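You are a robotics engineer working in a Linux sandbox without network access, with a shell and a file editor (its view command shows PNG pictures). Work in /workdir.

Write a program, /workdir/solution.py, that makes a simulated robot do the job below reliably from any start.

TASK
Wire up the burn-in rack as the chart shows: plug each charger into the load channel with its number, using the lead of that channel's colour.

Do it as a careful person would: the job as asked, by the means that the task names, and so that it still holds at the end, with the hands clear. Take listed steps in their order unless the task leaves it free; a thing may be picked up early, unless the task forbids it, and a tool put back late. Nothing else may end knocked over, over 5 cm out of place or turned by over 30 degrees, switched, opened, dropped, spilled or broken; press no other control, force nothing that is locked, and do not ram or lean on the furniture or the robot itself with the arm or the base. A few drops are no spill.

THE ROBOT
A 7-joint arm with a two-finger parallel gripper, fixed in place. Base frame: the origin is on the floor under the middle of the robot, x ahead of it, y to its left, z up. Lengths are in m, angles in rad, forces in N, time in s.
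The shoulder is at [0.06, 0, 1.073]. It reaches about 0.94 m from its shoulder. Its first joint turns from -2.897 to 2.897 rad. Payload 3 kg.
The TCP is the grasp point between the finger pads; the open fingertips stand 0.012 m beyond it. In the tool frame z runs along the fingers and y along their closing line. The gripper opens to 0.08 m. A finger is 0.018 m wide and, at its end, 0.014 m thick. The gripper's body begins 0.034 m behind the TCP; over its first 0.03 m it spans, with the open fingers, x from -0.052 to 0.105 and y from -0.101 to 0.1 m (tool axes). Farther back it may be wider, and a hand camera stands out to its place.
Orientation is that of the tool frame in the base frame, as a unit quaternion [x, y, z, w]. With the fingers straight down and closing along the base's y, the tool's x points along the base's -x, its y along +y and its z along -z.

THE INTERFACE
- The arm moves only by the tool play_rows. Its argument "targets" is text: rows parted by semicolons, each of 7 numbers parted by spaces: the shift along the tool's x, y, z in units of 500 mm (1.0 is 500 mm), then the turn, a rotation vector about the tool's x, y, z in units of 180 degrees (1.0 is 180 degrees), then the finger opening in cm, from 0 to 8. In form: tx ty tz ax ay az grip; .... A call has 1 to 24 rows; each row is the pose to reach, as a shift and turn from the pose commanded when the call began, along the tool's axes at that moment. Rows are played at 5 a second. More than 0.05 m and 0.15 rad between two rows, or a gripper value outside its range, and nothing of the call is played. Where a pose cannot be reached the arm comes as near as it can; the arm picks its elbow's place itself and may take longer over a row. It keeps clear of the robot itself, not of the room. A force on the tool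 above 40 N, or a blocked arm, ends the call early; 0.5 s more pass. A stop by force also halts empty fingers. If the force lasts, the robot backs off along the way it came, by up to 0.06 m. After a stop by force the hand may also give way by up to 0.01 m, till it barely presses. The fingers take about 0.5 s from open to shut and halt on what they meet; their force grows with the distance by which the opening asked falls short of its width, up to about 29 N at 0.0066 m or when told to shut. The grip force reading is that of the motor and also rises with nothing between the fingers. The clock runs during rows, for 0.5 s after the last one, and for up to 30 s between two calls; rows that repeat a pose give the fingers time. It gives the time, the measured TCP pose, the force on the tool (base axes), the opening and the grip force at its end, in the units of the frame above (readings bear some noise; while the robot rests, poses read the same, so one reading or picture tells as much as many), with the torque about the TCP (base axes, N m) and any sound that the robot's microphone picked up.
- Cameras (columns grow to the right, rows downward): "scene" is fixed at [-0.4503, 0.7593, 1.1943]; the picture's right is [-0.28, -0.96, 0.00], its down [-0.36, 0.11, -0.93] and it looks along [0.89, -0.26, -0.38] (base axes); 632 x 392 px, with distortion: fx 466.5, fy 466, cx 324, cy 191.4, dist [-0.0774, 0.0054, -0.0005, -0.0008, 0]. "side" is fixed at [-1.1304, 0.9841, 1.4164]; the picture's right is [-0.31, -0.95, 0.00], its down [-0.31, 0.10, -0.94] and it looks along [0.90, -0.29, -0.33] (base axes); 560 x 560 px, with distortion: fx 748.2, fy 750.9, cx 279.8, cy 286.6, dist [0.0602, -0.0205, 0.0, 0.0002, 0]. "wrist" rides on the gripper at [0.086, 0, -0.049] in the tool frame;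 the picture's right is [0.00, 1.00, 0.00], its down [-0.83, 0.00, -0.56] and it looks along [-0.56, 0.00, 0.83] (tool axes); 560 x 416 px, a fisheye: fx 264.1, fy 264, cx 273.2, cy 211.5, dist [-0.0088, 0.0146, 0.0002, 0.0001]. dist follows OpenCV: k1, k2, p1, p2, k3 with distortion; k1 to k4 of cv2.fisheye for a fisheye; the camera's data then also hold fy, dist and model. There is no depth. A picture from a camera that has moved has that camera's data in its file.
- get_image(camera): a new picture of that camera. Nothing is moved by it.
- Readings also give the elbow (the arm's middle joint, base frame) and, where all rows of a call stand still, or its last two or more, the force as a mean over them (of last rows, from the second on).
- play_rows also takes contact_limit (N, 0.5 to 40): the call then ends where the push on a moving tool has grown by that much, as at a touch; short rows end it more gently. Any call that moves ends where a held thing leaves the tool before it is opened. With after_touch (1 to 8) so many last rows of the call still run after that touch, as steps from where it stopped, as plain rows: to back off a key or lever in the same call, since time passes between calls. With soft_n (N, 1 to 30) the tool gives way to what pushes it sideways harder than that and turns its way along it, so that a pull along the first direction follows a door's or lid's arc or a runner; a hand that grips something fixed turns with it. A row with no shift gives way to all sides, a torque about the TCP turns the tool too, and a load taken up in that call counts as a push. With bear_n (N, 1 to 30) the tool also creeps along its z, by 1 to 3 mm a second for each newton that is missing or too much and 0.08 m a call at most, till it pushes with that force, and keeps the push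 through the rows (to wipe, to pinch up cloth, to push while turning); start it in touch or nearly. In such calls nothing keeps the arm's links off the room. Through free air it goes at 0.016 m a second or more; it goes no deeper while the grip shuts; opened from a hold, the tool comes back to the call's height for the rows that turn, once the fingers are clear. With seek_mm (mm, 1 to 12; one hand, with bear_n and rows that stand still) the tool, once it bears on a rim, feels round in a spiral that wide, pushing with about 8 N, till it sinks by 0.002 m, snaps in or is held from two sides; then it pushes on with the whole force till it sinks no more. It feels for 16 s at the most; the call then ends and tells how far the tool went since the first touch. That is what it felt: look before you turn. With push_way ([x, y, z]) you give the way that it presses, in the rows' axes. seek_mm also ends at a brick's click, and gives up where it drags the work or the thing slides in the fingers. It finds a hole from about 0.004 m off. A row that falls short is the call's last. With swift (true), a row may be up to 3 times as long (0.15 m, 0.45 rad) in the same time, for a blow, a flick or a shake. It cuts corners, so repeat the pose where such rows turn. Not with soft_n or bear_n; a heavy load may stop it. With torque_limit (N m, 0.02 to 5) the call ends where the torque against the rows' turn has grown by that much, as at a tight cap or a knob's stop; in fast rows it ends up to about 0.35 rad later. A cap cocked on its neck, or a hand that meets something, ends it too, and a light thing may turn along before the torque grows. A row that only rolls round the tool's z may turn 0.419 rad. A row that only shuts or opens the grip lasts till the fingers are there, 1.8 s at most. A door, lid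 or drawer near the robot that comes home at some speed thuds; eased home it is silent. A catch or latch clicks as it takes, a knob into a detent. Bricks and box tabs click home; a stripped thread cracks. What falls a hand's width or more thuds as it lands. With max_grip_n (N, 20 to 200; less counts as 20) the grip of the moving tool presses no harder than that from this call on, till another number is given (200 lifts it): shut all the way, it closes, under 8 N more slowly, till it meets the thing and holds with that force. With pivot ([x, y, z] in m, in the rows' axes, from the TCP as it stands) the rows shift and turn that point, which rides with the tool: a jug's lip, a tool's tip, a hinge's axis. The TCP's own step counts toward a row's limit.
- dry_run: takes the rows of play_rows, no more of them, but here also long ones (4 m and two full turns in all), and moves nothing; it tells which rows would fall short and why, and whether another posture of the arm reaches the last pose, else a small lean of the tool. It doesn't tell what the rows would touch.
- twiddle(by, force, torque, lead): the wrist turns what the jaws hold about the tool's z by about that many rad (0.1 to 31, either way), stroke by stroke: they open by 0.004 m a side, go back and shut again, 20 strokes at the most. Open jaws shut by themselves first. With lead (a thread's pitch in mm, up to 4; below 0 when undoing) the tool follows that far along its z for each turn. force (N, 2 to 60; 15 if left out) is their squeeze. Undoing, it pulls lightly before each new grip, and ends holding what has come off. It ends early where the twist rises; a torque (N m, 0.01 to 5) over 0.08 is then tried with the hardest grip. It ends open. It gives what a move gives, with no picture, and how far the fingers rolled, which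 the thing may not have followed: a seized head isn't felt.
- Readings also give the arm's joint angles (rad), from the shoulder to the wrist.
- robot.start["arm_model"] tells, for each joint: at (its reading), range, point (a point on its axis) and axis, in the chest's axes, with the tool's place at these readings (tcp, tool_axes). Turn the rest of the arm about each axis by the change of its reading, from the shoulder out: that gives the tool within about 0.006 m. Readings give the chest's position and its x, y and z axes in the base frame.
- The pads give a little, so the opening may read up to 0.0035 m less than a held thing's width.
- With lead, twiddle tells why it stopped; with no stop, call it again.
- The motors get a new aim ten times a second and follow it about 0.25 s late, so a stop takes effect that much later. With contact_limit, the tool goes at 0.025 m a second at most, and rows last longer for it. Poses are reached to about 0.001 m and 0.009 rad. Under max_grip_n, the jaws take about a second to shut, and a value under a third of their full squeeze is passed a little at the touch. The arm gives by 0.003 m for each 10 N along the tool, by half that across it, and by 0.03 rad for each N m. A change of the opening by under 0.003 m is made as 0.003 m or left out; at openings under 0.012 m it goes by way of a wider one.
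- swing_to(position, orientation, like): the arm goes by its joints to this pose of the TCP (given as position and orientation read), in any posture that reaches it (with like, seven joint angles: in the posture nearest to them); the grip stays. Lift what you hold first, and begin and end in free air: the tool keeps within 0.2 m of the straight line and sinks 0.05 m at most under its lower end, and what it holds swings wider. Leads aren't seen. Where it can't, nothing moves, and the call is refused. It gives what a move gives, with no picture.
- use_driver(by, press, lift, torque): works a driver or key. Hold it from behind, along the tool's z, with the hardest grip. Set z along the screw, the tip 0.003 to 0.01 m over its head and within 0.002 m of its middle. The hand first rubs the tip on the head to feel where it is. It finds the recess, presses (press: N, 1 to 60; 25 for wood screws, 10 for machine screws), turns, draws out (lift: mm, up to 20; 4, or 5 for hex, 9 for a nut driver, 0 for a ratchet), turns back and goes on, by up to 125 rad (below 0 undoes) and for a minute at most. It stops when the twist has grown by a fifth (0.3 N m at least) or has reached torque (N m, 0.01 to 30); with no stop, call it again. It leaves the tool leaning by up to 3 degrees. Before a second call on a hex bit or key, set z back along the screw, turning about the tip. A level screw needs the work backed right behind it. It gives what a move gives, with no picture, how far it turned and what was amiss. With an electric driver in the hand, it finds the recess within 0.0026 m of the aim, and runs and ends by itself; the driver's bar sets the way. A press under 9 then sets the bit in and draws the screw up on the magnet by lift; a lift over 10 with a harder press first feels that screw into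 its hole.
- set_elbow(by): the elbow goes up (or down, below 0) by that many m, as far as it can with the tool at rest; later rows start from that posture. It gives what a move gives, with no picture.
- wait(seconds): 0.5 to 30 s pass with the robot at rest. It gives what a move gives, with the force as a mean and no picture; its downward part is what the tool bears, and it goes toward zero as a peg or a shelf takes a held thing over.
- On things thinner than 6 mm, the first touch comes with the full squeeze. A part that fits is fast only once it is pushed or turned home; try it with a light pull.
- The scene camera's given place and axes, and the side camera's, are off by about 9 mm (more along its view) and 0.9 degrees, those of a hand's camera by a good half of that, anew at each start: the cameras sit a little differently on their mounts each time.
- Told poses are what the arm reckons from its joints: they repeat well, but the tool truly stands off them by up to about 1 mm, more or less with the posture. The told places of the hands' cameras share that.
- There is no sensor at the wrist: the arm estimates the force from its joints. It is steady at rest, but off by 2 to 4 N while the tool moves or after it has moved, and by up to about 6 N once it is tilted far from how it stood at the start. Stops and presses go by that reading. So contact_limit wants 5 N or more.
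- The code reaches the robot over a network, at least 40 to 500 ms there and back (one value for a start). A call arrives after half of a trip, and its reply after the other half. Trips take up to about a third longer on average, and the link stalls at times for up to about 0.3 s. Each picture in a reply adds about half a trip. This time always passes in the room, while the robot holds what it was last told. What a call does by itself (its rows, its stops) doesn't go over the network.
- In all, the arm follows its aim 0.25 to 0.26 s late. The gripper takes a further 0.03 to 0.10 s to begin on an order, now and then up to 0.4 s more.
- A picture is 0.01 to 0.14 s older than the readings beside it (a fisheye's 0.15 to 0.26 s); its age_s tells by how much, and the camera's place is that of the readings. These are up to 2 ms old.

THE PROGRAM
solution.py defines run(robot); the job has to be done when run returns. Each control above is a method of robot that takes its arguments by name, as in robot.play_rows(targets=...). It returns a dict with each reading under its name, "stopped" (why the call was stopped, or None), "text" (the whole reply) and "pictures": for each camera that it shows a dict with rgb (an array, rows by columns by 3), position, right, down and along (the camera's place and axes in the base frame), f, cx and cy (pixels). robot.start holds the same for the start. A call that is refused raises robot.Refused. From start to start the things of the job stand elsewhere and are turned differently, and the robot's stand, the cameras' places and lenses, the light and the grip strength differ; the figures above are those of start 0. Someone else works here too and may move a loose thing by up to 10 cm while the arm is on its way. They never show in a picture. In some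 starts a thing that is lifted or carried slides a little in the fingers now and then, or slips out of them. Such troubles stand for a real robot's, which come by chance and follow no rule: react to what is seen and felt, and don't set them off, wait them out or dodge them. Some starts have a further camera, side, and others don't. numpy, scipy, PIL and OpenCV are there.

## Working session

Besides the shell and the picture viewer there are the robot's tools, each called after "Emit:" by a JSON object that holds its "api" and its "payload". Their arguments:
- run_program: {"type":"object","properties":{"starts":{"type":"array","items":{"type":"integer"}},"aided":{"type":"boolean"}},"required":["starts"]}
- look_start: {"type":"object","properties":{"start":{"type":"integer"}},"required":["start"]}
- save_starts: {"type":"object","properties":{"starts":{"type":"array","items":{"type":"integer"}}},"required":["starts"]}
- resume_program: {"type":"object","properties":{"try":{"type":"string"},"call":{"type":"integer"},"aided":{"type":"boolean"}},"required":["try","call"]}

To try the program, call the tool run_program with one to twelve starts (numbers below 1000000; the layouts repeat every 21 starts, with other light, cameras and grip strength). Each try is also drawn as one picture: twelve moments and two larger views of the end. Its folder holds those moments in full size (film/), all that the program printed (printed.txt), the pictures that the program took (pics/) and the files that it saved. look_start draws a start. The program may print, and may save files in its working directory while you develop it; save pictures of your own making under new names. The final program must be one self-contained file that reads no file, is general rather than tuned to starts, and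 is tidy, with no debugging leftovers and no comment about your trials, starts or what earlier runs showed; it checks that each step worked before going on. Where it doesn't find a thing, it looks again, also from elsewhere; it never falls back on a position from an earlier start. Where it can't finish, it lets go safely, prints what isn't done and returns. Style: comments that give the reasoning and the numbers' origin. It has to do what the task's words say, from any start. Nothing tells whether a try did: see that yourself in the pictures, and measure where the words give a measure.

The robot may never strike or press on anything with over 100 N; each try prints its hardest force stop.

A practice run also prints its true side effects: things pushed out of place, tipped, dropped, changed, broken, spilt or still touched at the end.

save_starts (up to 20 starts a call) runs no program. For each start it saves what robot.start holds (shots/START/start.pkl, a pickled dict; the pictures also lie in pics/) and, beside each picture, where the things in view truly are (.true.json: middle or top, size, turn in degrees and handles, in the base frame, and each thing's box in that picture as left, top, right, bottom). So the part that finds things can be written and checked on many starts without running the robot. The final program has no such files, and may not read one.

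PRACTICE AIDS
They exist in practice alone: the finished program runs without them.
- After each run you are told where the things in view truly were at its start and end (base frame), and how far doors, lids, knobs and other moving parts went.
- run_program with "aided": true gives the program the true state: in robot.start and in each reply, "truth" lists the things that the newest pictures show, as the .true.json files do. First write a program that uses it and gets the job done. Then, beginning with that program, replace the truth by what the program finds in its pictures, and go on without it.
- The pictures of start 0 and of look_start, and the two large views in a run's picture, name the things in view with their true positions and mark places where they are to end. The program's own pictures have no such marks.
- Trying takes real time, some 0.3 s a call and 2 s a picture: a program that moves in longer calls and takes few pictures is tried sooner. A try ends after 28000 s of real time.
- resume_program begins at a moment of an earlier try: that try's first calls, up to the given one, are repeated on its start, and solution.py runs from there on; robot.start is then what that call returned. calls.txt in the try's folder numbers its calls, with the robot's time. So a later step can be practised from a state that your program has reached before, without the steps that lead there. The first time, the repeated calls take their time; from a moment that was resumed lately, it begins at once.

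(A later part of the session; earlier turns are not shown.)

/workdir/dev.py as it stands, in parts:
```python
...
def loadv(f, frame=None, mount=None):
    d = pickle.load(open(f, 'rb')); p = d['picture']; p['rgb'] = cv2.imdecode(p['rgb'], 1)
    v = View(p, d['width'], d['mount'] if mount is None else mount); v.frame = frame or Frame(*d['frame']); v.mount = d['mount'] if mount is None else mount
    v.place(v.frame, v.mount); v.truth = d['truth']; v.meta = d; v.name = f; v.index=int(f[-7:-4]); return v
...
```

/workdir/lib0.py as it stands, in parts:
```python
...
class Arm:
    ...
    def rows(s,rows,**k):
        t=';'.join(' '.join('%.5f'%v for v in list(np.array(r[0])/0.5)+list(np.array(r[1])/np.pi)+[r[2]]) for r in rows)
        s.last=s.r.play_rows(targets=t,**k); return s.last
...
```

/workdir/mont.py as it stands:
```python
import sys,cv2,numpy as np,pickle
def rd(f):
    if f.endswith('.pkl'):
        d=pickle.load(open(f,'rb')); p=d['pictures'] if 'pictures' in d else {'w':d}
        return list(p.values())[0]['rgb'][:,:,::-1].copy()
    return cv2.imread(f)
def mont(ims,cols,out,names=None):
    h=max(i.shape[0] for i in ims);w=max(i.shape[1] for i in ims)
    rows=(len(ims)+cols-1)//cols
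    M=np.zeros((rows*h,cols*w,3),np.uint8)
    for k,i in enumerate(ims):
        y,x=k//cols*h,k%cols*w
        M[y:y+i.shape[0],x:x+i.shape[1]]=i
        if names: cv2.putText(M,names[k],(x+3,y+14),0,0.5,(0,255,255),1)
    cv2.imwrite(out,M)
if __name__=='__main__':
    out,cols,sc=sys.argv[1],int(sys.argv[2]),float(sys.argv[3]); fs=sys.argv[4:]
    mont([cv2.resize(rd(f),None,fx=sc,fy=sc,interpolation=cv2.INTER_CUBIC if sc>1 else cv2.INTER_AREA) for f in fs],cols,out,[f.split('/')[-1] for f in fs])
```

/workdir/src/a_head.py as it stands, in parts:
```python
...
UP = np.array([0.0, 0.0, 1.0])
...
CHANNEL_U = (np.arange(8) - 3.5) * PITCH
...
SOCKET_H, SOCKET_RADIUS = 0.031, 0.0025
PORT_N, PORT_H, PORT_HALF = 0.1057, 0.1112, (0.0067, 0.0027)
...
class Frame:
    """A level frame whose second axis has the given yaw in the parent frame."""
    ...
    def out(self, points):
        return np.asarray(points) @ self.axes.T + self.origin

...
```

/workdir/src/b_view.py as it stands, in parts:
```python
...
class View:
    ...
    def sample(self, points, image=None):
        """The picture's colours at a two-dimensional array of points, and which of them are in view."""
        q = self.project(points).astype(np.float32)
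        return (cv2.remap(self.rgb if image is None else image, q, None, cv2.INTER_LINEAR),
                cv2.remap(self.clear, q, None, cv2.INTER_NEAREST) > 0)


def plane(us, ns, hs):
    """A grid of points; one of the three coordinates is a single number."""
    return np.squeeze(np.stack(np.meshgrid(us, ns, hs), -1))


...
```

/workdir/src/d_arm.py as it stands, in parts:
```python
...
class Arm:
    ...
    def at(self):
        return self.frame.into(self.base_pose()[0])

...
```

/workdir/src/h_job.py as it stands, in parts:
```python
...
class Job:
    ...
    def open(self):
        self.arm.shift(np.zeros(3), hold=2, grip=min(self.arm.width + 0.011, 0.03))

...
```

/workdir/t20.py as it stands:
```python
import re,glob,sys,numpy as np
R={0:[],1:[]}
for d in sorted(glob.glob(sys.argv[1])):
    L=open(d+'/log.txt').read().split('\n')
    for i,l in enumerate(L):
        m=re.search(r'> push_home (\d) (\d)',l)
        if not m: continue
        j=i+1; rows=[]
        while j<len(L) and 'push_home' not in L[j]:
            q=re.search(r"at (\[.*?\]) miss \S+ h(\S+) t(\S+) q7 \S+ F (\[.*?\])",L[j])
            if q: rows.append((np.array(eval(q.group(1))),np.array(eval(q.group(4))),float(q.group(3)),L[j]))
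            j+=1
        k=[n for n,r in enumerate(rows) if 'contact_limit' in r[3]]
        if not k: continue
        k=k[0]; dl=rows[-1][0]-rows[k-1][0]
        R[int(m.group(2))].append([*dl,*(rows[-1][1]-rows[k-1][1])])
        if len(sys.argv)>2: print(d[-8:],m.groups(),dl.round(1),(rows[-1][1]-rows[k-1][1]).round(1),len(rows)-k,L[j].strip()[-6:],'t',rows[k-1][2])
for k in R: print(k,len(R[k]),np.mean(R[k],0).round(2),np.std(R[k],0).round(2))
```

Emit:
{"api": "run_program", "payload": {"starts": [21,22,23,24,25,26,27,28,29,30,31,32]}}

```text
start 21: the program ran to its end; ended at 1017 s after 511 calls; force stops 0; side effects: none; picture: runs/022_start21/film.png
truly, at the start (base frame, m): red lead middle [0.182, 0.518, 0.742]; red flat plug middle [0.251, 0.582, 0.745], turned -59.0 degrees; red barrel plug middle [0.271, 0.548, 0.745], turned -59.0 degrees; yellow lead middle [0.147, 0.742, 0.742]; yellow flat plug middle [0.154, 0.835, 0.745], turned -17.0 degrees; yellow barrel plug middle [0.193, 0.824, 0.745], turned -17.0 degrees; green lead middle [0.353, 0.424, 0.742]; green flat plug middle [0.401, 0.504, 0.745], turned -44.0 degrees; green barrel plug middle [0.43, 0.477, 0.745], turned -44.0 degrees; blue lead middle [0.124, 0.698, 0.744]; blue flat plug middle [0.214, 0.735, 0.745], turned -77.0 degrees; blue barrel plug middle [0.207, 0.709, 0.745], turned -62.0 degrees; orange lead middle [0.516, 0.226, 0.742]; orange flat plug middle [0.511, 0.32, 0.745], turned -10.0 degrees; orange barrel plug middle [0.551, 0.313, 0.745], turned -10.0 degrees; white lead middle [0.298, 0.492, 0.742]
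truly, at the end (base frame, m): red lead middle [0.252, 0.702, 0.787]; red flat plug middle [0.329, 0.771, 0.851], turned -46.0 degrees; red barrel plug middle [0.26, 0.694, 0.771], turned -45.0 degrees; yellow lead middle [0.297, 0.655, 0.788]; yellow flat plug middle [0.373, 0.727, 0.852], turned -46.0 degrees; yellow barrel plug middle [0.304, 0.651, 0.773], turned -45.0 degrees; green lead middle [0.345, 0.608, 0.791]; green flat plug middle [0.418, 0.685, 0.852], turned -45.0 degrees; green barrel plug middle [0.348, 0.606, 0.772], turned -43.0 degrees; blue lead middle [0.38, 0.583, 0.792]; blue flat plug middle [0.462, 0.641, 0.852], turned -45.0 degrees; blue barrel plug middle [0.392, 0.563, 0.771], turned -45.0 degrees; orange lead middle [0.435, 0.518, 0.785]; orange flat plug middle [0.504, 0.596, 0.852], turned -45.0 degrees; orange barrel plug middle [0.436, 0.519, 0.772], turned 146.0 degrees; white lead middle [0.475, 0.48, 0.783]
sim 1017 real 1510 cpu 57 move_aside [#195 pinch: there is no room to grip its cord] [#209 pinch: there is no room to grip its cord] [#221 take: its barrel plug can't be gripped] move_aside drag drag [#460 take: its barrel plug can't be gripped] rehang

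start 22: the program ran to its end; ended at 1353 s after 651 calls; force stops 0; side effects: none; picture: runs/022_start22/film.png
truly, at the start (base frame, m): red lead middle [0.575, 0.299, 0.742]; red flat plug middle [0.663, 0.33, 0.745], turned -83.0 degrees; red barrel plug middle [0.668, 0.29, 0.745], turned -83.0 degrees; yellow lead middle [0.655, 0.534, 0.742]; yellow flat plug middle [0.748, 0.548, 0.745], turned -94.0 degrees; yellow barrel plug middle [0.745, 0.508, 0.745], turned -94.0 degrees; green lead middle [0.569, 0.115, 0.744]; green flat plug middle [0.652, 0.156, 0.745], turned -76.0 degrees; green barrel plug middle [0.662, 0.122, 0.746], turned -74.0 degrees; blue lead middle [0.531, 0.438, 0.742]; blue flat plug middle [0.624, 0.445, 0.745], turned -98.0 degrees; blue barrel plug middle [0.618, 0.406, 0.745], turned -98.0 degrees; orange lead middle [0.59, -0.044, 0.742]; orange flat plug middle [0.677, -0.01, 0.745], turned -81.0 degrees; orange barrel plug middle [0.683, -0.05, 0.745], turned -81.0 degrees; white lead middle [0.592, 0.238, 0.742]
truly, at the end (base frame, m): red lead middle [0.707, 0.403, 0.833]; red flat plug middle [0.819, 0.407, 0.852], turned -90.0 degrees; red barrel plug middle [0.713, 0.418, 0.773], turned -12.0 degrees; yellow lead middle [0.709, 0.349, 0.782]; yellow flat plug middle [0.813, 0.345, 0.849], turned -89.0 degrees; yellow barrel plug middle [0.714, 0.357, 0.773], turned 167.0 degrees; green lead middle [0.712, 0.295, 0.788]; green flat plug middle [0.819, 0.283, 0.852], turned -90.0 degrees; green barrel plug middle [0.714, 0.295, 0.771], turned -89.0 degrees; blue lead middle [0.715, 0.237, 0.791]; blue flat plug middle [0.819, 0.221, 0.852], turned -90.0 degrees; blue barrel plug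 middle [0.715, 0.233, 0.772], turned -90.0 degrees; orange lead middle [0.715, 0.151, 0.794]; orange flat plug middle [0.817, 0.159, 0.852], turned -90.0 degrees; orange barrel plug middle [0.715, 0.17, 0.772], turned -123.0 degrees; white lead middle [0.722, 0.131, 0.791]
sim 1353 real 1777 cpu 56 move_aside [#119 plug_flat: its flat plug didn't go in] [#209 plug_flat: its flat plug didn't go in] lay_anew [#396 push_home: the fingers shut to 0.0000 m] [#406 pinch: there is no room to grip its cord] [#416 pinch: there is no room to grip its cord] [#494 shut_on: the fingers shut to 0.0000 m] lay_anew [#530 pinch: there is no room to grip its cord] lay_anew

start 23: the program ran to its end; ended at 840 s after 407 calls; force stops 0; side effects: none; picture: runs/022_start23/film.png
truly, at the start (base frame, m): red lead middle [0.051, 0.589, 0.742]; red flat plug middle [0.106, 0.664, 0.745], turned -49.0 degrees; red barrel plug middle [0.133, 0.634, 0.745], turned -49.0 degrees; yellow lead middle [-0.1, 0.681, 0.742]; yellow flat plug middle [-0.043, 0.756, 0.745], turned -50.0 degrees; yellow barrel plug middle [-0.017, 0.725, 0.745], turned -50.0 degrees; green lead middle [0.143, 0.431, 0.742]; green flat plug middle [0.2, 0.503, 0.745], turned -49.0 degrees; green barrel plug middle [0.227, 0.476, 0.745], turned -53.0 degrees; blue lead middle [-0.032, 0.637, 0.742]; blue flat plug middle [0.025, 0.71, 0.745], turned -50.0 degrees; blue barrel plug middle [0.051, 0.68, 0.745], turned -50.0 degrees; orange lead middle [0.261, 0.294, 0.742]; orange flat plug middle [0.325, 0.363, 0.745], turned -56.0 degrees; orange barrel plug middle [0.348, 0.33, 0.745], turned -56.0 degrees; white lead middle [0.08, 0.474, 0.742]
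truly, at the end (base frame, m): red lead middle [0.094, 0.722, 0.784]; red flat plug middle [0.15, 0.796, 0.852], turned -45.0 degrees; red barrel plug middle [0.083, 0.727, 0.772], turned -36.0 degrees; yellow lead middle [0.112, 0.708, 0.788]; yellow flat plug middle [0.194, 0.753, 0.852], turned -45.0 degrees; yellow barrel plug middle [0.128, 0.686, 0.772], turned -45.0 degrees; green lead middle [0.167, 0.642, 0.783]; green flat plug middle [0.237, 0.709, 0.852], turned -45.0 degrees; green barrel plug middle [0.171, 0.642, 0.771], turned -45.0 degrees; blue lead middle [0.217, 0.595, 0.781]; blue flat plug middle [0.281, 0.665, 0.852], turned -45.0 degrees; blue barrel plug middle [0.215, 0.598, 0.772], turned -27.0 degrees; orange lead middle [0.254, 0.555, 0.784]; orange flat plug middle [0.325, 0.621, 0.852], turned -45.0 degrees; orange barrel plug middle [0.259, 0.555, 0.772], turned -45.0 degrees; white lead middle [0.294, 0.513, 0.786]
sim 840 real 1270 cpu 40 move_aside

start 24: the program ran to its end; ended at 1291 s after 620 calls; force stops 1, the hardest at 49 N; side effects: none; picture: runs/022_start24/film.png
truly, at the start (base frame, m): red lead middle [0.46, 0.274, 0.742]; red flat plug middle [0.551, 0.295, 0.745], turned -89.0 degrees; red barrel plug middle [0.552, 0.255, 0.745], turned -89.0 degrees; yellow lead middle [0.612, 0.515, 0.742]; yellow flat plug middle [0.705, 0.524, 0.745], turned -97.0 degrees; yellow barrel plug middle [0.701, 0.484, 0.745], turned -97.0 degrees; green lead middle [0.466, 0.069, 0.743]; green flat plug middle [0.561, 0.095, 0.745], turned -88.0 degrees; green barrel plug middle [0.553, 0.057, 0.746], turned -82.0 degrees; blue lead middle [0.458, 0.388, 0.742]; blue flat plug middle [0.551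, 0.394, 0.745], turned -99.0 degrees; blue barrel plug middle [0.545, 0.354, 0.745], turned -99.0 degrees; orange lead middle [0.393, -0.094, 0.742]; orange flat plug middle [0.481, -0.062, 0.745], turned -83.0 degrees; orange barrel plug middle [0.487, -0.101, 0.745], turned -83.0 degrees; white lead middle [0.477, 0.188, 0.742]
truly, at the end (base frame, m): red lead middle [0.624, 0.375, 0.787]; red flat plug middle [0.724, 0.377, 0.852], turned -90.0 degrees; red barrel plug middle [0.625, 0.357, 0.772], turned -90.0 degrees; yellow lead middle [0.623, 0.31, 0.786]; yellow flat plug middle [0.725, 0.315, 0.852], turned -90.0 degrees; yellow barrel plug middle [0.625, 0.295, 0.772], turned -90.0 degrees; green lead middle [0.633, 0.233, 0.793]; green flat plug middle [0.725, 0.253, 0.852], turned 90.0 degrees; green barrel plug middle [0.623, 0.234, 0.772], turned 87.0 degrees; blue lead middle [0.628, 0.188, 0.798]; blue flat plug middle [0.725, 0.191, 0.852], turned -90.0 degrees; blue barrel plug middle [0.625, 0.171, 0.772], turned -89.0 degrees; orange lead middle [0.631, 0.142, 0.786]; orange flat plug middle [0.725, 0.129, 0.852], turned -92.0 degrees; orange barrel plug middle [0.625, 0.109, 0.771], turned -90.0 degrees; white lead middle [0.622, 0.063, 0.786]
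sim 1291 real 1713 cpu 63 [#44 take: its barrel plug can't be gripped] [#58 look_for: its barrel plug isn't in sight] [#85 take: its barrel plug can't be gripped] move_aside move_aside drag drag drag drag lay_anew [#472 plug_flat: the hand was stopped, or lost what it held] lay_anew [#524 take: its barrel plug can't be gripped] [#536 take: its barrel plug can't be gripped] rehang

start 25: the program ran to its end; ended at 811 s after 434 calls; force stops 0; side effects: none; picture: runs/022_start25/film.png
truly, at the start (base frame, m): red lead middle [0.125, 0.553, 0.744]; red flat plug middle [0.203, 0.603, 0.745], turned -69.0 degrees; red barrel plug middle [0.218, 0.566, 0.745], turned -68.0 degrees; yellow lead middle [-0.002, 0.691, 0.742]; yellow flat plug middle [0.068, 0.752, 0.745], turned -62.0 degrees; yellow barrel plug middle [0.088, 0.717, 0.745], turned -62.0 degrees; green lead middle [0.243, 0.403, 0.742]; green flat plug middle [0.295, 0.482, 0.745], turned -46.0 degrees; green barrel plug middle [0.323, 0.453, 0.745], turned -46.0 degrees; blue lead middle [0.087, 0.589, 0.743]; blue flat plug middle [0.14, 0.664, 0.745], turned -47.0 degrees; blue barrel plug middle [0.168, 0.639, 0.746], turned -50.0 degrees; orange lead middle [0.358, 0.258, 0.742]; orange flat plug middle [0.436, 0.311, 0.745], turned -68.0 degrees; orange barrel plug middle [0.451, 0.274, 0.745], turned -68.0 degrees; white lead middle [0.187, 0.447, 0.742]
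truly, at the end (base frame, m): red lead middle [0.179, 0.691, 0.788]; red flat plug middle [0.256, 0.761, 0.851], turned -45.0 degrees; red barrel plug middle [0.189, 0.683, 0.772], turned -45.0 degrees; yellow lead middle [0.261, 0.616, 0.798]; yellow flat plug middle [0.3, 0.717, 0.852], turned -43.0 degrees; yellow barrel plug middle [0.233, 0.639, 0.772], turned 135.0 degrees; green lead middle [0.262, 0.608, 0.794]; green flat plug middle [0.344, 0.673, 0.852], turned -45.0 degrees; green barrel plug middle [0.277, 0.595, 0.771], turned -45.0 degrees; blue lead middle [0.322, 0.549, 0.783]; blue flat plug middle [0.387, 0.63, 0.852], turned -45.0 degrees; blue barrel plug middle [0.321, 0.552, 0.772], turned -45.0 degrees; orange lead middle [0.357, 0.513, 0.787]; orange flat plug middle [0.431, 0.586, 0.852], turned -45.0 degrees; orange barrel plug middle [0.365, 0.508, 0.772], turned -45.0 degrees; white lead middle [0.407, 0.468, 0.787]
sim 811 real 1232 cpu 44 [#32 shut_on: the fingers didn't get down] move_aside move_aside

start 26: the program ran to its end; ended at 829 s after 388 calls; force stops 0; side effects: none; picture: runs/022_start26/film.png
truly, at the start (base frame, m): red lead middle [0.133, 0.554, 0.742]; red flat plug middle [0.208, 0.61, 0.745], turned -65.0 degrees; red barrel plug middle [0.225, 0.574, 0.745], turned -64.0 degrees; yellow lead middle [0.03, 0.725, 0.742]; yellow flat plug middle [0.084, 0.802, 0.745], turned -48.0 degrees; yellow barrel plug middle [0.111, 0.772, 0.745], turned -48.0 degrees; green lead middle [0.255, 0.41, 0.744]; green flat plug middle [0.321, 0.478, 0.745], turned -55.0 degrees; green barrel plug middle [0.341, 0.444, 0.745], turned -57.0 degrees; blue lead middle [0.086, 0.544, 0.744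]; blue flat plug middle [0.108, 0.634, 0.745], turned -25.0 degrees; blue barrel plug middle [0.145, 0.617, 0.746], turned -26.0 degrees; orange lead middle [0.379, 0.241, 0.742]; orange flat plug middle [0.435, 0.316, 0.745], turned -48.0 degrees; orange barrel plug middle [0.461, 0.285, 0.745], turned -50.0 degrees; white lead middle [0.217, 0.442, 0.742]
truly, at the end (base frame, m): red lead middle [0.193, 0.687, 0.782]; red flat plug middle [0.256, 0.761, 0.852], turned -45.0 degrees; red barrel plug middle [0.19, 0.695, 0.772], turned 93.0 degrees; yellow lead middle [0.228, 0.651, 0.783]; yellow flat plug middle [0.3, 0.717, 0.852], turned -45.0 degrees; yellow barrel plug middle [0.234, 0.651, 0.772], turned -45.0 degrees; green lead middle [0.27, 0.607, 0.783]; green flat plug middle [0.343, 0.673, 0.851], turned -45.0 degrees; green barrel plug middle [0.276, 0.606, 0.771], turned -45.0 degrees; blue lead middle [0.321, 0.561, 0.782]; blue flat plug middle [0.387, 0.63, 0.852], turned -45.0 degrees; blue barrel plug middle [0.321, 0.563, 0.772], turned -44.0 degrees; orange lead middle [0.366, 0.514, 0.782]; orange flat plug middle [0.431, 0.586, 0.852], turned -45.0 degrees; orange barrel plug middle [0.365, 0.519, 0.772], turned -43.0 degrees; white lead middle [0.4, 0.478, 0.784]
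sim 829 real 1236 cpu 39 move_aside

start 27: the program ran to its end; ended at 826 s after 427 calls; force stops 0; side effects: none; picture: runs/022_start27/film.png
truly, at the start (base frame, m): red lead middle [0.078, 0.474, 0.742]; red flat plug middle [0.143, 0.541, 0.745], turned -56.0 degrees; red barrel plug middle [0.165, 0.508, 0.745], turned -56.0 degrees; yellow lead middle [-0.023, 0.67, 0.742]; yellow flat plug middle [0.017, 0.754, 0.745], turned -38.0 degrees; yellow barrel plug middle [0.049, 0.73, 0.745], turned -38.0 degrees; green lead middle [0.291, 0.341, 0.742]; green flat plug middle [0.289, 0.435, 0.745], turned -12.0 degrees; green barrel plug middle [0.329, 0.427, 0.745], turned -11.0 degrees; blue lead middle [0.019, 0.521, 0.742]; blue flat plug middle [0.071, 0.598, 0.745], turned -46.0 degrees; blue barrel plug middle [0.099, 0.57, 0.745], turned -46.0 degrees; orange lead middle [0.351, 0.268, 0.742]; orange flat plug middle [0.431, 0.314, 0.745], turned -72.0 degrees; orange barrel plug middle [0.446, 0.277, 0.745], turned -74.0 degrees; white lead middle [0.201, 0.424, 0.742]
truly, at the end (base frame, m): red lead middle [0.158, 0.656, 0.782]; red flat plug middle [0.22, 0.726, 0.852], turned -45.0 degrees; red barrel plug middle [0.156, 0.66, 0.772], turned -36.0 degrees; yellow lead middle [0.193, 0.616, 0.782]; yellow flat plug middle [0.262, 0.68, 0.852], turned -46.0 degrees; yellow barrel plug middle [0.2, 0.617, 0.772], turned -44.0 degrees; green lead middle [0.238, 0.573, 0.783]; green flat plug middle [0.308, 0.638, 0.852], turned -45.0 degrees; green barrel plug middle [0.245, 0.573, 0.772], turned -44.0 degrees; blue lead middle [0.282, 0.537, 0.787]; blue flat plug middle [0.352, 0.594, 0.852], turned -45.0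 degrees; blue barrel plug middle [0.29, 0.53, 0.772], turned -43.0 degrees; orange lead middle [0.314, 0.51, 0.788]; orange flat plug middle [0.393, 0.548, 0.852], turned -46.0 degrees; orange barrel plug middle [0.334, 0.487, 0.772], turned -44.0 degrees; white lead middle [0.371, 0.445, 0.786]
sim 826 real 1379 cpu 39 move_aside drag

start 28: the program ran to its end; ended at 778 s after 385 calls; force stops 0; side effects: none; picture: runs/022_start28/film.png
truly, at the start (base frame, m): red lead middle [0.139, 0.536, 0.743]; red flat plug middle [0.206, 0.599, 0.745], turned -58.0 degrees; red barrel plug middle [0.227, 0.567, 0.745], turned -60.0 degrees; yellow lead middle [0.059, 0.677, 0.742]; yellow flat plug middle [0.108, 0.757, 0.745], turned -44.0 degrees; yellow barrel plug middle [0.137, 0.73, 0.745], turned -44.0 degrees; green lead middle [0.312, 0.454, 0.742]; green flat plug middle [0.352, 0.539, 0.745], turned -37.0 degrees; green barrel plug middle [0.384, 0.514, 0.745], turned -37.0 degrees; blue lead middle [0.118, 0.555, 0.743]; blue flat plug middle [0.134, 0.641, 0.745], turned -29.0 degrees; blue barrel plug middle [0.178, 0.633, 0.745], turned -29.0 degrees; orange lead middle [0.434, 0.279, 0.742]; orange flat plug middle [0.48, 0.36, 0.745], turned -42.0 degrees; orange barrel plug middle [0.51, 0.334, 0.745], turned -42.0 degrees; white lead middle [0.244, 0.521, 0.742]
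truly, at the end (base frame, m): red lead middle [0.225, 0.724, 0.782]; red flat plug middle [0.291, 0.796, 0.852], turned -45.0 degrees; red barrel plug middle [0.225, 0.727, 0.772], turned 177.0 degrees; yellow lead middle [0.268, 0.677, 0.783]; yellow flat plug middle [0.334, 0.751, 0.852], turned -45.0 degrees; yellow barrel plug middle [0.268, 0.682, 0.772], turned -66.0 degrees; green lead middle [0.316, 0.636, 0.788]; green flat plug middle [0.377, 0.707, 0.852], turned -45.0 degrees; green barrel plug middle [0.311, 0.636, 0.773], turned -44.0 degrees; blue lead middle [0.339, 0.619, 0.791]; blue flat plug middle [0.423, 0.665, 0.852], turned -45.0 degrees; blue barrel plug middle [0.354, 0.593, 0.772], turned -46.0 degrees; orange lead middle [0.402, 0.543, 0.786]; orange flat plug middle [0.467, 0.621, 0.852], turned -45.0 degrees; orange barrel plug middle [0.397, 0.547, 0.771], turned -46.0 degrees; white lead middle [0.436, 0.508, 0.791]
sim 778 real 1171 cpu 38 [#85 take: its barrel plug can't be gripped] drag

start 29: the program ran to its end; ended at 924 s after 418 calls; force stops 0; side effects: none; picture: runs/022_start29/film.png
truly, at the start (base frame, m): red lead middle [0.23, 0.369, 0.743]; red flat plug middle [0.225, 0.462, 0.745], turned -9.0 degrees; red barrel plug middle [0.264, 0.456, 0.746], turned -9.0 degrees; yellow lead middle [0.169, 0.658, 0.742]; yellow flat plug middle [0.181, 0.751, 0.745], turned -20.0 degrees; yellow barrel plug middle [0.219, 0.737, 0.745], turned -20.0 degrees; green lead middle [0.343, 0.319, 0.742]; green flat plug middle [0.398, 0.395, 0.745], turned -49.0 degrees; green barrel plug middle [0.425, 0.365, 0.745], turned -49.0 degrees; blue lead middle [0.082, 0.498, 0.742]; blue flat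 plug middle [0.162, 0.546, 0.745], turned -72.0 degrees; blue barrel plug middle [0.175, 0.508, 0.745], turned -72.0 degrees; orange lead middle [0.435, 0.197, 0.742]; orange flat plug middle [0.495, 0.268, 0.745], turned -53.0 degrees; orange barrel plug middle [0.52, 0.236, 0.745], turned -53.0 degrees; white lead middle [0.271, 0.412, 0.744]
truly, at the end (base frame, m): red lead middle [0.25, 0.62, 0.792]; red flat plug middle [0.326, 0.69, 0.852], turned -45.0 degrees; red barrel plug middle [0.254, 0.612, 0.772], turned -43.0 degrees; yellow lead middle [0.282, 0.597, 0.79]; yellow flat plug middle [0.367, 0.647, 0.851], turned -52.0 degrees; yellow barrel plug middle [0.298, 0.569, 0.772], turned -44.0 degrees; green lead middle [0.337, 0.528, 0.79]; green flat plug middle [0.414, 0.603, 0.852], turned -45.0 degrees; green barrel plug middle [0.343, 0.526, 0.772], turned -44.0 degrees; blue lead middle [0.379, 0.49, 0.789]; blue flat plug middle [0.458, 0.559, 0.852], turned -45.0 degrees; blue barrel plug middle [0.387, 0.482, 0.772], turned -44.0 degrees; orange lead middle [0.431, 0.436, 0.784]; orange flat plug middle [0.499, 0.512, 0.851], turned -45.0 degrees; orange barrel plug middle [0.431, 0.439, 0.772], turned -44.0 degrees; white lead middle [0.481, 0.367, 0.822]
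sim 924 real 1407 cpu 35 move_aside [#296 plug_barrel: its barrel plug didn't go in]

start 30: the program ran to its end; ended at 1285 s after 625 calls; force stops 0; side effects: none; picture: runs/022_start30/film.png
truly, at the start (base frame, m): red lead middle [0.434, 0.449, 0.742]; red flat plug middle [0.527, 0.453, 0.745], turned -100.0 degrees; red barrel plug middle [0.521, 0.414, 0.745], turned -100.0 degrees; yellow lead middle [0.463, 0.633, 0.742]; yellow flat plug middle [0.551, 0.666, 0.745], turned -82.0 degrees; yellow barrel plug middle [0.557, 0.626, 0.745], turned -82.0 degrees; green lead middle [0.449, 0.246, 0.742]; green flat plug middle [0.542, 0.26, 0.745], turned -94.0 degrees; green barrel plug middle [0.539, 0.22, 0.745], turned -94.0 degrees; blue lead middle [0.413, 0.554, 0.742]; blue flat plug middle [0.506, 0.554, 0.745], turned -103.0 degrees; blue barrel plug middle [0.498, 0.515, 0.745], turned -103.0 degrees; orange lead middle [0.38, 0.069, 0.742]; orange flat plug middle [0.473, 0.082, 0.745], turned -95.0 degrees; orange barrel plug middle [0.47, 0.042, 0.745], turned -95.0 degrees; white lead middle [0.428, 0.38, 0.742]
truly, at the end (base frame, m): red lead middle [0.578, 0.501, 0.786]; red flat plug middle [0.669, 0.507, 0.852], turned -90.0 degrees; red barrel plug middle [0.575, 0.506, 0.772], turned -89.0 degrees; yellow lead middle [0.583, 0.473, 0.79]; yellow flat plug middle [0.669, 0.445, 0.852], turned -90.0 degrees; yellow barrel plug middle [0.575, 0.445, 0.772], turned -90.0 degrees; green lead middle [0.578, 0.362, 0.787]; green flat plug middle [0.669, 0.383, 0.852], turned 90.0 degrees; green barrel plug middle [0.575, 0.383, 0.772], turned 43.0 degrees; blue lead middle [0.574, 0.316, 0.782];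 blue flat plug middle [0.669, 0.321, 0.852], turned -90.0 degrees; blue barrel plug middle [0.575, 0.321, 0.772], turned -87.0 degrees; orange lead middle [0.573, 0.256, 0.783]; orange flat plug middle [0.669, 0.259, 0.852], turned -90.0 degrees; orange barrel plug middle [0.575, 0.259, 0.772], turned -90.0 degrees; white lead middle [0.57, 0.205, 0.785]
sim 1284 real 1744 cpu 63 move_aside move_aside [#252 take: its flat plug can't be gripped] [#278 take: its flat plug can't be gripped] lay_anew [#385 plug_flat: its flat plug didn't go in] drag [#530 push_home: the fingers shut to 0.0000 m] lay_anew

start 31: the program ran to its end; ended at 1440 s after 638 calls; force stops 0; side effects: none; picture: runs/022_start31/film.png
truly, at the start (base frame, m): red lead middle [0.184, 0.469, 0.742]; red flat plug middle [0.221, 0.555, 0.745], turned -35.0 degrees; red barrel plug middle [0.254, 0.532, 0.745], turned -35.0 degrees; yellow lead middle [0.052, 0.681, 0.742]; yellow flat plug middle [0.086, 0.768, 0.745], turned -34.0 degrees; yellow barrel plug middle [0.119, 0.746, 0.745], turned -34.0 degrees; green lead middle [0.326, 0.341, 0.742]; green flat plug middle [0.343, 0.433, 0.745], turned -26.0 degrees; green barrel plug middle [0.38, 0.419, 0.745], turned -23.0 degrees; blue lead middle [0.11, 0.601, 0.742]; blue flat plug middle [0.16, 0.68, 0.745], turned -44.0 degrees; blue barrel plug middle [0.189, 0.652, 0.745], turned -44.0 degrees; orange lead middle [0.39, 0.209, 0.742]; orange flat plug middle [0.458, 0.274, 0.745], turned -59.0 degrees; orange barrel plug middle [0.479, 0.24, 0.746], turned -59.0 degrees; white lead middle [0.28, 0.434, 0.742]
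truly, at the end (base frame, m): red lead middle [0.228, 0.657, 0.785]; red flat plug middle [0.306, 0.72, 0.852], turned -45.0 degrees; red barrel plug middle [0.225, 0.66, 0.771], turned -45.0 degrees; yellow lead middle [0.286, 0.602, 0.789]; yellow flat plug middle [0.35, 0.676, 0.852], turned -45.0 degrees; yellow barrel plug middle [0.269, 0.615, 0.772], turned -129.0 degrees; green lead middle [0.303, 0.592, 0.791]; green flat plug middle [0.394, 0.632, 0.852], turned -45.0 degrees; green barrel plug middle [0.312, 0.571, 0.771], turned -45.0 degrees; blue lead middle [0.365, 0.52, 0.788]; blue flat plug middle [0.437, 0.589, 0.852], turned -45.0 degrees; blue barrel plug middle [0.357, 0.528, 0.772], turned -45.0 degrees; orange lead middle [0.4, 0.483, 0.789]; orange flat plug middle [0.481, 0.545, 0.852], turned -45.0 degrees; orange barrel plug middle [0.401, 0.484, 0.772], turned -45.0 degrees; white lead middle [0.448, 0.433, 0.784]
sim 1440 real 1799 cpu 73 move_aside move_aside move_aside move_aside move_aside [#373 take: its flat plug can't be gripped] [#409 shut_on: the fingers didn't get down] [#427 shut_on: the fingers didn't get down] rehang [#549 take: its barrel plug can't be gripped] [#561 take: its barrel plug can't be gripped] [#593 shut_on: the fingers didn't get down]

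start 32: the program ran to its end; ended at 1127 s after 530 calls; force stops 0; side effects: none; picture: runs/022_start32/film.png
truly, at the start (base frame, m): red lead middle [0.19, 0.517, 0.742]; red flat plug middle [0.244, 0.593, 0.745], turned -47.0 degrees; red barrel plug middle [0.271, 0.564, 0.745], turned -47.0 degrees; yellow lead middle [0.074, 0.704, 0.742]; yellow flat plug middle [0.139, 0.772, 0.745], turned -56.0 degrees; yellow barrel plug middle [0.161, 0.739, 0.745], turned -56.0 degrees; green lead middle [0.346, 0.399, 0.742]; green flat plug middle [0.397, 0.477, 0.745], turned -46.0 degrees; green barrel plug middle [0.425, 0.449, 0.745], turned -46.0 degrees; blue lead middle [0.145, 0.587, 0.742]; blue flat plug middle [0.188, 0.67, 0.745], turned -40.0 degrees; blue barrel plug middle [0.219, 0.645, 0.745], turned -40.0 degrees; orange lead middle [0.485, 0.271, 0.744]; orange flat plug middle [0.519, 0.359, 0.745], turned -34.0 degrees; orange barrel plug middle [0.553, 0.335, 0.746], turned -35.0 degrees; white lead middle [0.275, 0.438, 0.742]
truly, at the end (base frame, m): red lead middle [0.242, 0.699, 0.79]; red flat plug middle [0.326, 0.761, 0.852], turned -45.0 degrees; red barrel plug middle [0.239, 0.701, 0.772], turned -44.0 degrees; yellow lead middle [0.289, 0.651, 0.788]; yellow flat plug middle [0.37, 0.717, 0.852], turned -45.0 degrees; yellow barrel plug middle [0.283, 0.658, 0.772], turned -45.0 degrees; green lead middle [0.331, 0.608, 0.787]; green flat plug middle [0.414, 0.673, 0.852], turned -45.0 degrees; green barrel plug middle [0.327, 0.614, 0.772], turned -44.0 degrees; blue lead middle [0.385, 0.556, 0.784]; blue flat plug middle [0.458, 0.63, 0.852], turned -45.0 degrees; blue barrel plug middle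 [0.371, 0.57, 0.772], turned -26.0 degrees; orange lead middle [0.424, 0.519, 0.784]; orange flat plug middle [0.502, 0.586, 0.852], turned -45.0 degrees; orange barrel plug middle [0.414, 0.524, 0.772], turned -41.0 degrees; white lead middle [0.471, 0.468, 0.785]
sim 1127 real 1593 cpu 43 move_aside move_aside [#319 take: its barrel plug can't be gripped] [#331 take: its barrel plug can't be gripped] [#361 take: its barrel plug can't be gripped] [#468 plug_barrel: its barrel plug didn't go in]
```

```bash
cd /workdir; grep -c "heard: .*snap" runs/022*/log.txt | tr '\n' ' '; echo; grep -h -o "heard: [a-z, ]*" runs/022*/log.txt | sed 's/ stopped.*//' | sort | uniq -c; grep -n "heard: .*\(pop\|thud\)" runs/022*/log.txt | cut -c1-170; python3 t20.py 'runs/022*'
```

```text
runs/022_start21/log.txt:17 runs/022_start22/log.txt:17 runs/022_start23/log.txt:16 runs/022_start24/log.txt:18 runs/022_start25/log.txt:16 runs/022_start26/log.txt:16 runs/022_start27/log.txt:16 runs/022_start28/log.txt:16 runs/022_start29/log.txt:16 runs/022_start30/log.txt:16 runs/022_start31/log.txt:18 runs/022_start32/log.txt:17 
      6 heard: pop
      1 heard: pop stops so far
    195 heard: snap
      4 heard: snap stops so far
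      1 heard: thud, thud stops so far
runs/022_start21/log.txt:699:     #475 t946 9 at [210.8, 58.0, 120.9] miss 0.8 h0.00 t0.10 q7 -0.40 F [-0.6, 0.1, -0.1] w 0.0151  heard: pop
runs/022_start22/log.txt:149:       #108 t221 2 at [229.2, 76.3, 121.5] miss 0.7 h-0.01 t0.10 q7 0.08 F [-1.2, 0.1, 1.4] w 0.0152  heard: pop
runs/022_start24/log.txt:103:     #73 t141 9 at [197.6, 52.6, 120.7] miss 0.7 h0.01 t0.10 q7 0.13 F [-0.0, 0.5, 0.4] w 0.0152  heard: pop
runs/022_start24/log.txt:706:   #473 t995 3 at [77.4, -131.1, 358.0] miss 0.2 h-0.00 t0.09 q7 0.25 F [0.4, -0.4, -1.2] w 0.0123  heard: thud, thud stops so far: 1, the ha
runs/022_start24/log.txt:826:     #551 t1149 9 at [135.4, 52.5, 120.0] miss 0.4 h-0.00 t0.10 q7 -0.28 F [-0.5, 0.2, -0.2] w 0.0152  heard: pop stops so far: 1, the hardes
runs/022_start31/log.txt:644:     #443 t1008 9 at [107.6, 53.1, 121.3] miss 0.5 h0.00 t0.10 q7 -0.43 F [4.2, -0.2, -0.4] w 0.0152  heard: pop
runs/022_start31/log.txt:838:     #576 t1305 9 at [231.2, 53.5, 121.2] miss 0.8 h-0.00 t0.10 q7 -0.64 F [2.4, 1.0, -1.9] w 0.0152  heard: pop
runs/022_start32/log.txt:494:     #346 t719 9 at [113.4, 55.7, 120.3] miss 0.2 h-0.01 t0.10 q7 -0.30 F [-1.0, 1.1, -1.0] w 0.0151  heard: pop
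0 107 [ 1.000e-02  1.146e+01  5.770e+01 -1.700e-01  5.100e-01 -3.000e-01] [0.59 8.57 9.94 1.03 1.07 0.84]
1 98 [ 0.1  12.56 59.29 -0.08  0.41 -0.27] [0.97 7.31 3.92 0.98 1.04 0.95]
```

View /workdir/runs/022_start22/film.png

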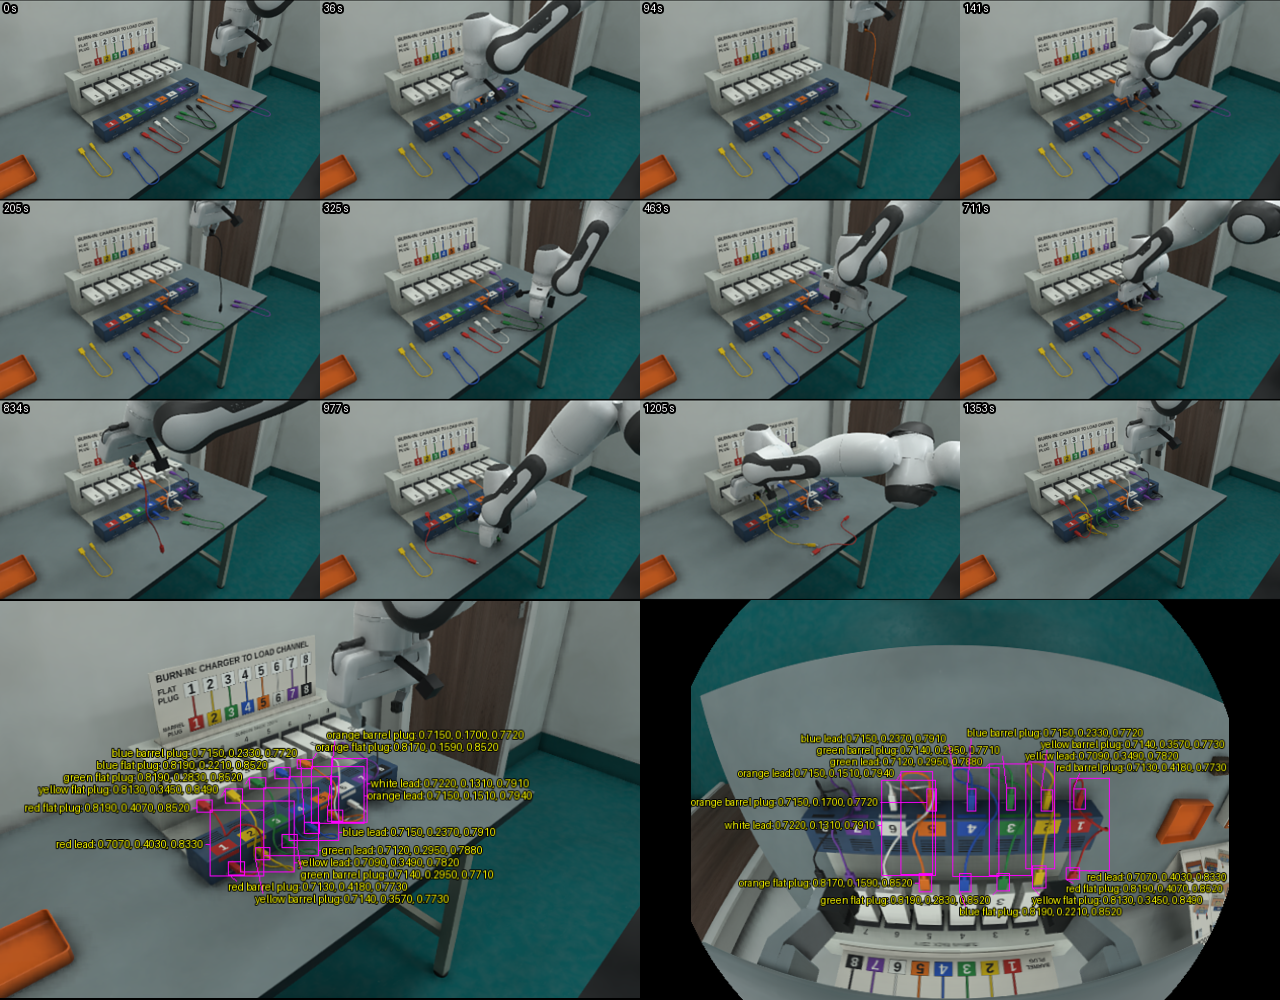

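```bash
cd /workdir; sh -c 'sed -n "/> push_home 1 0/,/< push_home/p" runs/022_start22/log.txt' | cut -c1-175; sed -n 140,152p runs/022_start22/log.txt | cut -c1-175; for s in 29 27; do sed -n "/> push_home [14] 0/,/< push_home/p" runs/022_start$s/log.txt | cut -c1-175; done
cat > fin.py <<'E'
# fin.py dirs... : the closing close-ups, rectified
exec(open('dev.py').read())
ims=[]
for d in sys.argv[1:]:
    V=[loadv(f) for f in sorted(glob.glob(d+'/w*.pkl'))[-4:]]; ch=Frame(*V[0].meta['chargers']); rows=[[],[]]
    for k in range(8):
        v=min(V,key=lambda v:abs(v.at[0]-CHANNEL_U[k]))
        G=plane(np.arange(-0.031,0.031,0.0004)+CHANNEL_U[k],np.arange(0.012,-0.05,-0.0004),0)
        for r,g in enumerate((ch.out(G+UP*(PORT_H+0.0045)),G+UP*(SOCKET_H+0.0055))):
            im=v.sample(g)[0][:,:,::-1].copy()
            for n in (-0.002,-0.030): y=int((0.012-n)/0.0004); im[y,:30]=im[y,-30:]=(255,0,255)
            rows[r].append(im)
    ims.append(np.vstack([np.hstack(r) for r in rows]))
mont(ims,1,'v/a.png')
E
python3 fin.py runs/022_start22 runs/022_start29 runs/022_start27
```

```text
               > push_home 1 0 
                 #577 t1198 5 at [-142.8, 71.3, 119.7] miss 0.4 h0.00 t0.22 q7 0.15 F [-1.5, 0.6, -0.9] w 0.0152 
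                 #578 t1199 3 at [-142.9, 71.3, 119.8] miss 0.3 h-0.01 t0.21 q7 0.15 F [-1.9, 1.0, -1.0] w 0.0152 
                 #579 t1205 24 at [-143.3, 85.1, 119.6] miss 5.2 h-0.01 t0.20 q7 0.21 F [4.4, -23.8, 3.0] w 0.0152 {'contact_limit': 24} heard: snap stopped in row 24: the for
                 #580 t1206 2 at [-142.8, 80.1, 119.7] miss 2.2 h-0.01 t0.20 q7 0.19 F [-0.5, 2.8, -1.2] w 0.0152 
                 #581 t1208 3 at [-143.6, 78.7, 118.6] miss 2.0 h-0.01 t0.20 q7 0.19 F [-0.1, 1.5, -0.1] w 0.0259 
                 #582 t1209 3 at [-143.4, 78.7, 178.7] miss 0.2 h-0.01 t0.20 q7 0.20 F [-0.9, 1.2, -0.7] w 0.0259 
               < push_home True
   < take P(black flat [0.1311, -0.0575, 0.0035] h-0.27 p-0.01 r0.00 m0.03)
   > plug_flat 7 
     #102 t205 15 at [129.2, -128.3, 360.1] miss 1.8 h-0.00 t0.11 q7 0.12 F [-1.6, 1.1, -1.6] w 0.0152 
     #103 t207 7 at [217.0, -140.2, 359.6] miss 0.4 h0.00 t0.12 q7 -0.07 F [0.2, 1.0, 0.8] w 0.0152 
     #104 t211 17 at [228.2, 37.8, 130.1] miss 1.1 h0.00 t0.12 q7 0.09 F [-0.4, 0.2, -0.9] w 0.0152 
     > push_home 7 0 
       #105 t213 5 at [229.8, 70.4, 121.1] miss 1.1 h0.00 t0.12 q7 0.08 F [-0.7, 1.4, 0.6] w 0.0152 
       #106 t214 3 at [229.0, 71.0, 122.1] miss 0.5 h-0.01 t0.11 q7 0.09 F [-0.0, 0.8, 0.2] w 0.0152 
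       #107 t220 24 at [229.2, 83.7, 121.5] miss 6.3 h-0.01 t0.10 q7 0.08 F [-2.1, -26.8, 3.1] w 0.0152 {'contact_limit': 24} heard: snap stopped in row 24: the force on the t
       #108 t221 2 at [229.2, 76.3, 121.5] miss 0.7 h-0.01 t0.10 q7 0.08 F [-1.2, 0.1, 1.4] w 0.0152  heard: pop
       #109 t224 9 at [228.7, 51.1, 120.9] miss 0.7 h-0.01 t0.10 q7 0.09 F [-1.0, 1.1, -1.2] w 0.0152 
       #110 t225 3 at [229.4, 31.0, 150.8] miss 0.8 h0.00 t0.10 q7 0.07 F [-1.4, 1.3, -1.1] w 0.0152 
     < push_home False
     > push_home 1 0 
       #78 t159 5 at [-157.6, 71.9, 120.7] miss 1.2 h-0.01 t0.07 q7 0.70 F [-0.1, -1.5, 0.4] w 0.0154 
       #79 t161 3 at [-158.5, 73.6, 122.1] miss 1.3 h-0.00 t0.07 q7 0.69 F [-0.1, -2.1, 0.4] w 0.0154 
       #80 t167 24 at [-157.9, 86.5, 121.9] miss 6.1 h-0.01 t0.06 q7 0.68 F [4.5, -22.8, 5.3] w 0.0154 {'contact_limit': 24} heard: snap stopped in row 24: the force on the to
       #81 t168 2 at [-157.7, 83.8, 121.6] miss 3.1 h-0.00 t0.06 q7 0.69 F [-1.6, 6.0, -0.6] w 0.0154 
       #82 t170 3 at [-157.7, 83.8, 121.6] miss 0.0 h-0.00 t0.06 q7 0.69 F [-0.1, -2.3, 1.1] w 0.0263 
       #83 t171 3 at [-158.5, 81.1, 181.2] miss 2.8 h-0.00 t0.06 q7 0.65 F [-0.7, -1.0, -0.3] w 0.0263 
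     < push_home True
     > push_home 4 0 
       #139 t288 5 at [27.8, 71.9, 119.1] miss 0.9 h-0.00 t0.11 q7 0.49 F [-0.0, -1.5, 0.3] w 0.0154 
       #140 t289 3 at [28.2, 72.0, 120.5] miss 0.6 h-0.01 t0.10 q7 0.49 F [-0.6, -1.3, 0.3] w 0.0154 
       #141 t295 24 at [28.0, 85.1, 120.3] miss 5.9 h-0.01 t0.09 q7 0.48 F [1.8, -24.7, 6.2] w 0.0154 {'contact_limit': 24} heard: snap stopped in row 24: the force on the too
       #142 t296 2 at [28.4, 81.4, 120.1] miss 3.0 h-0.01 t0.09 q7 0.48 F [-0.3, 6.6, -0.8] w 0.0154 
       #143 t298 3 at [28.3, 81.5, 120.1] miss 0.1 h-0.01 t0.09 q7 0.48 F [0.2, -1.8, 1.9] w 0.0263 
       #144 t299 3 at [28.8, 78.9, 179.8] miss 2.6 h-0.01 t0.09 q7 0.43 F [1.1, -1.3, 0.0] w 0.0263 
     < push_home True
     > push_home 1 0 
       #84 t151 5 at [-154.7, 61.3, 119.4] miss 0.6 h-0.00 t0.14 q7 0.84 F [-1.5, -0.1, 0.1] w 0.0151 
       #85 t152 3 at [-154.7, 61.1, 120.6] miss 0.8 h0.00 t0.14 q7 0.84 F [-1.4, -0.3, -0.2] w 0.0151 
       #86 t157 24 at [-155.1, 74.2, 120.5] miss 5.9 h-0.00 t0.13 q7 0.81 F [3.3, -23.3, 5.3] w 0.0151 {'contact_limit': 24} heard: snap stopped in row 24: the force on the to
       #87 t158 2 at [-154.4, 71.1, 120.3] miss 3.5 h0.00 t0.14 q7 0.82 F [-3.0, 7.6, -0.3] w 0.0151 
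       #88 t160 3 at [-154.4, 71.0, 120.3] miss 0.1 h0.00 t0.14 q7 0.82 F [-1.2, -1.6, 1.9] w 0.026 
       #89 t161 3 at [-155.1, 68.1, 180.1] miss 3.0 h0.00 t0.13 q7 0.78 F [-1.1, -1.3, -0.4] w 0.026 
     < push_home True
     > push_home 4 0 
       #227 t424 5 at [30.8, 60.6, 119.7] miss 1.0 h-0.00 t0.07 q7 -0.07 F [-1.0, -0.5, -0.0] w 0.0151 
       #228 t426 3 at [31.3, 61.7, 120.7] miss 0.6 h0.00 t0.07 q7 -0.07 F [0.6, -0.4, 0.4] w 0.0151 
       #229 t431 24 at [30.9, 74.9, 120.9] miss 5.9 h0.00 t0.07 q7 -0.07 F [0.9, -24.3, 6.4] w 0.0151 {'contact_limit': 24} heard: snap stopped in row 24: the force on the too
       #230 t432 2 at [31.1, 71.5, 121.0] miss 3.5 h0.01 t0.07 q7 -0.07 F [-0.3, 6.8, 0.5] w 0.0151 
       #231 t434 3 at [31.1, 71.5, 121.0] miss 0.0 h0.01 t0.07 q7 -0.07 F [-0.5, -1.9, 1.4] w 0.026 
       #232 t435 3 at [30.4, 69.0, 180.2] miss 2.8 h0.00 t0.06 q7 -0.01 F [-0.8, -1.8, 0.0] w 0.026 
     < push_home True
```

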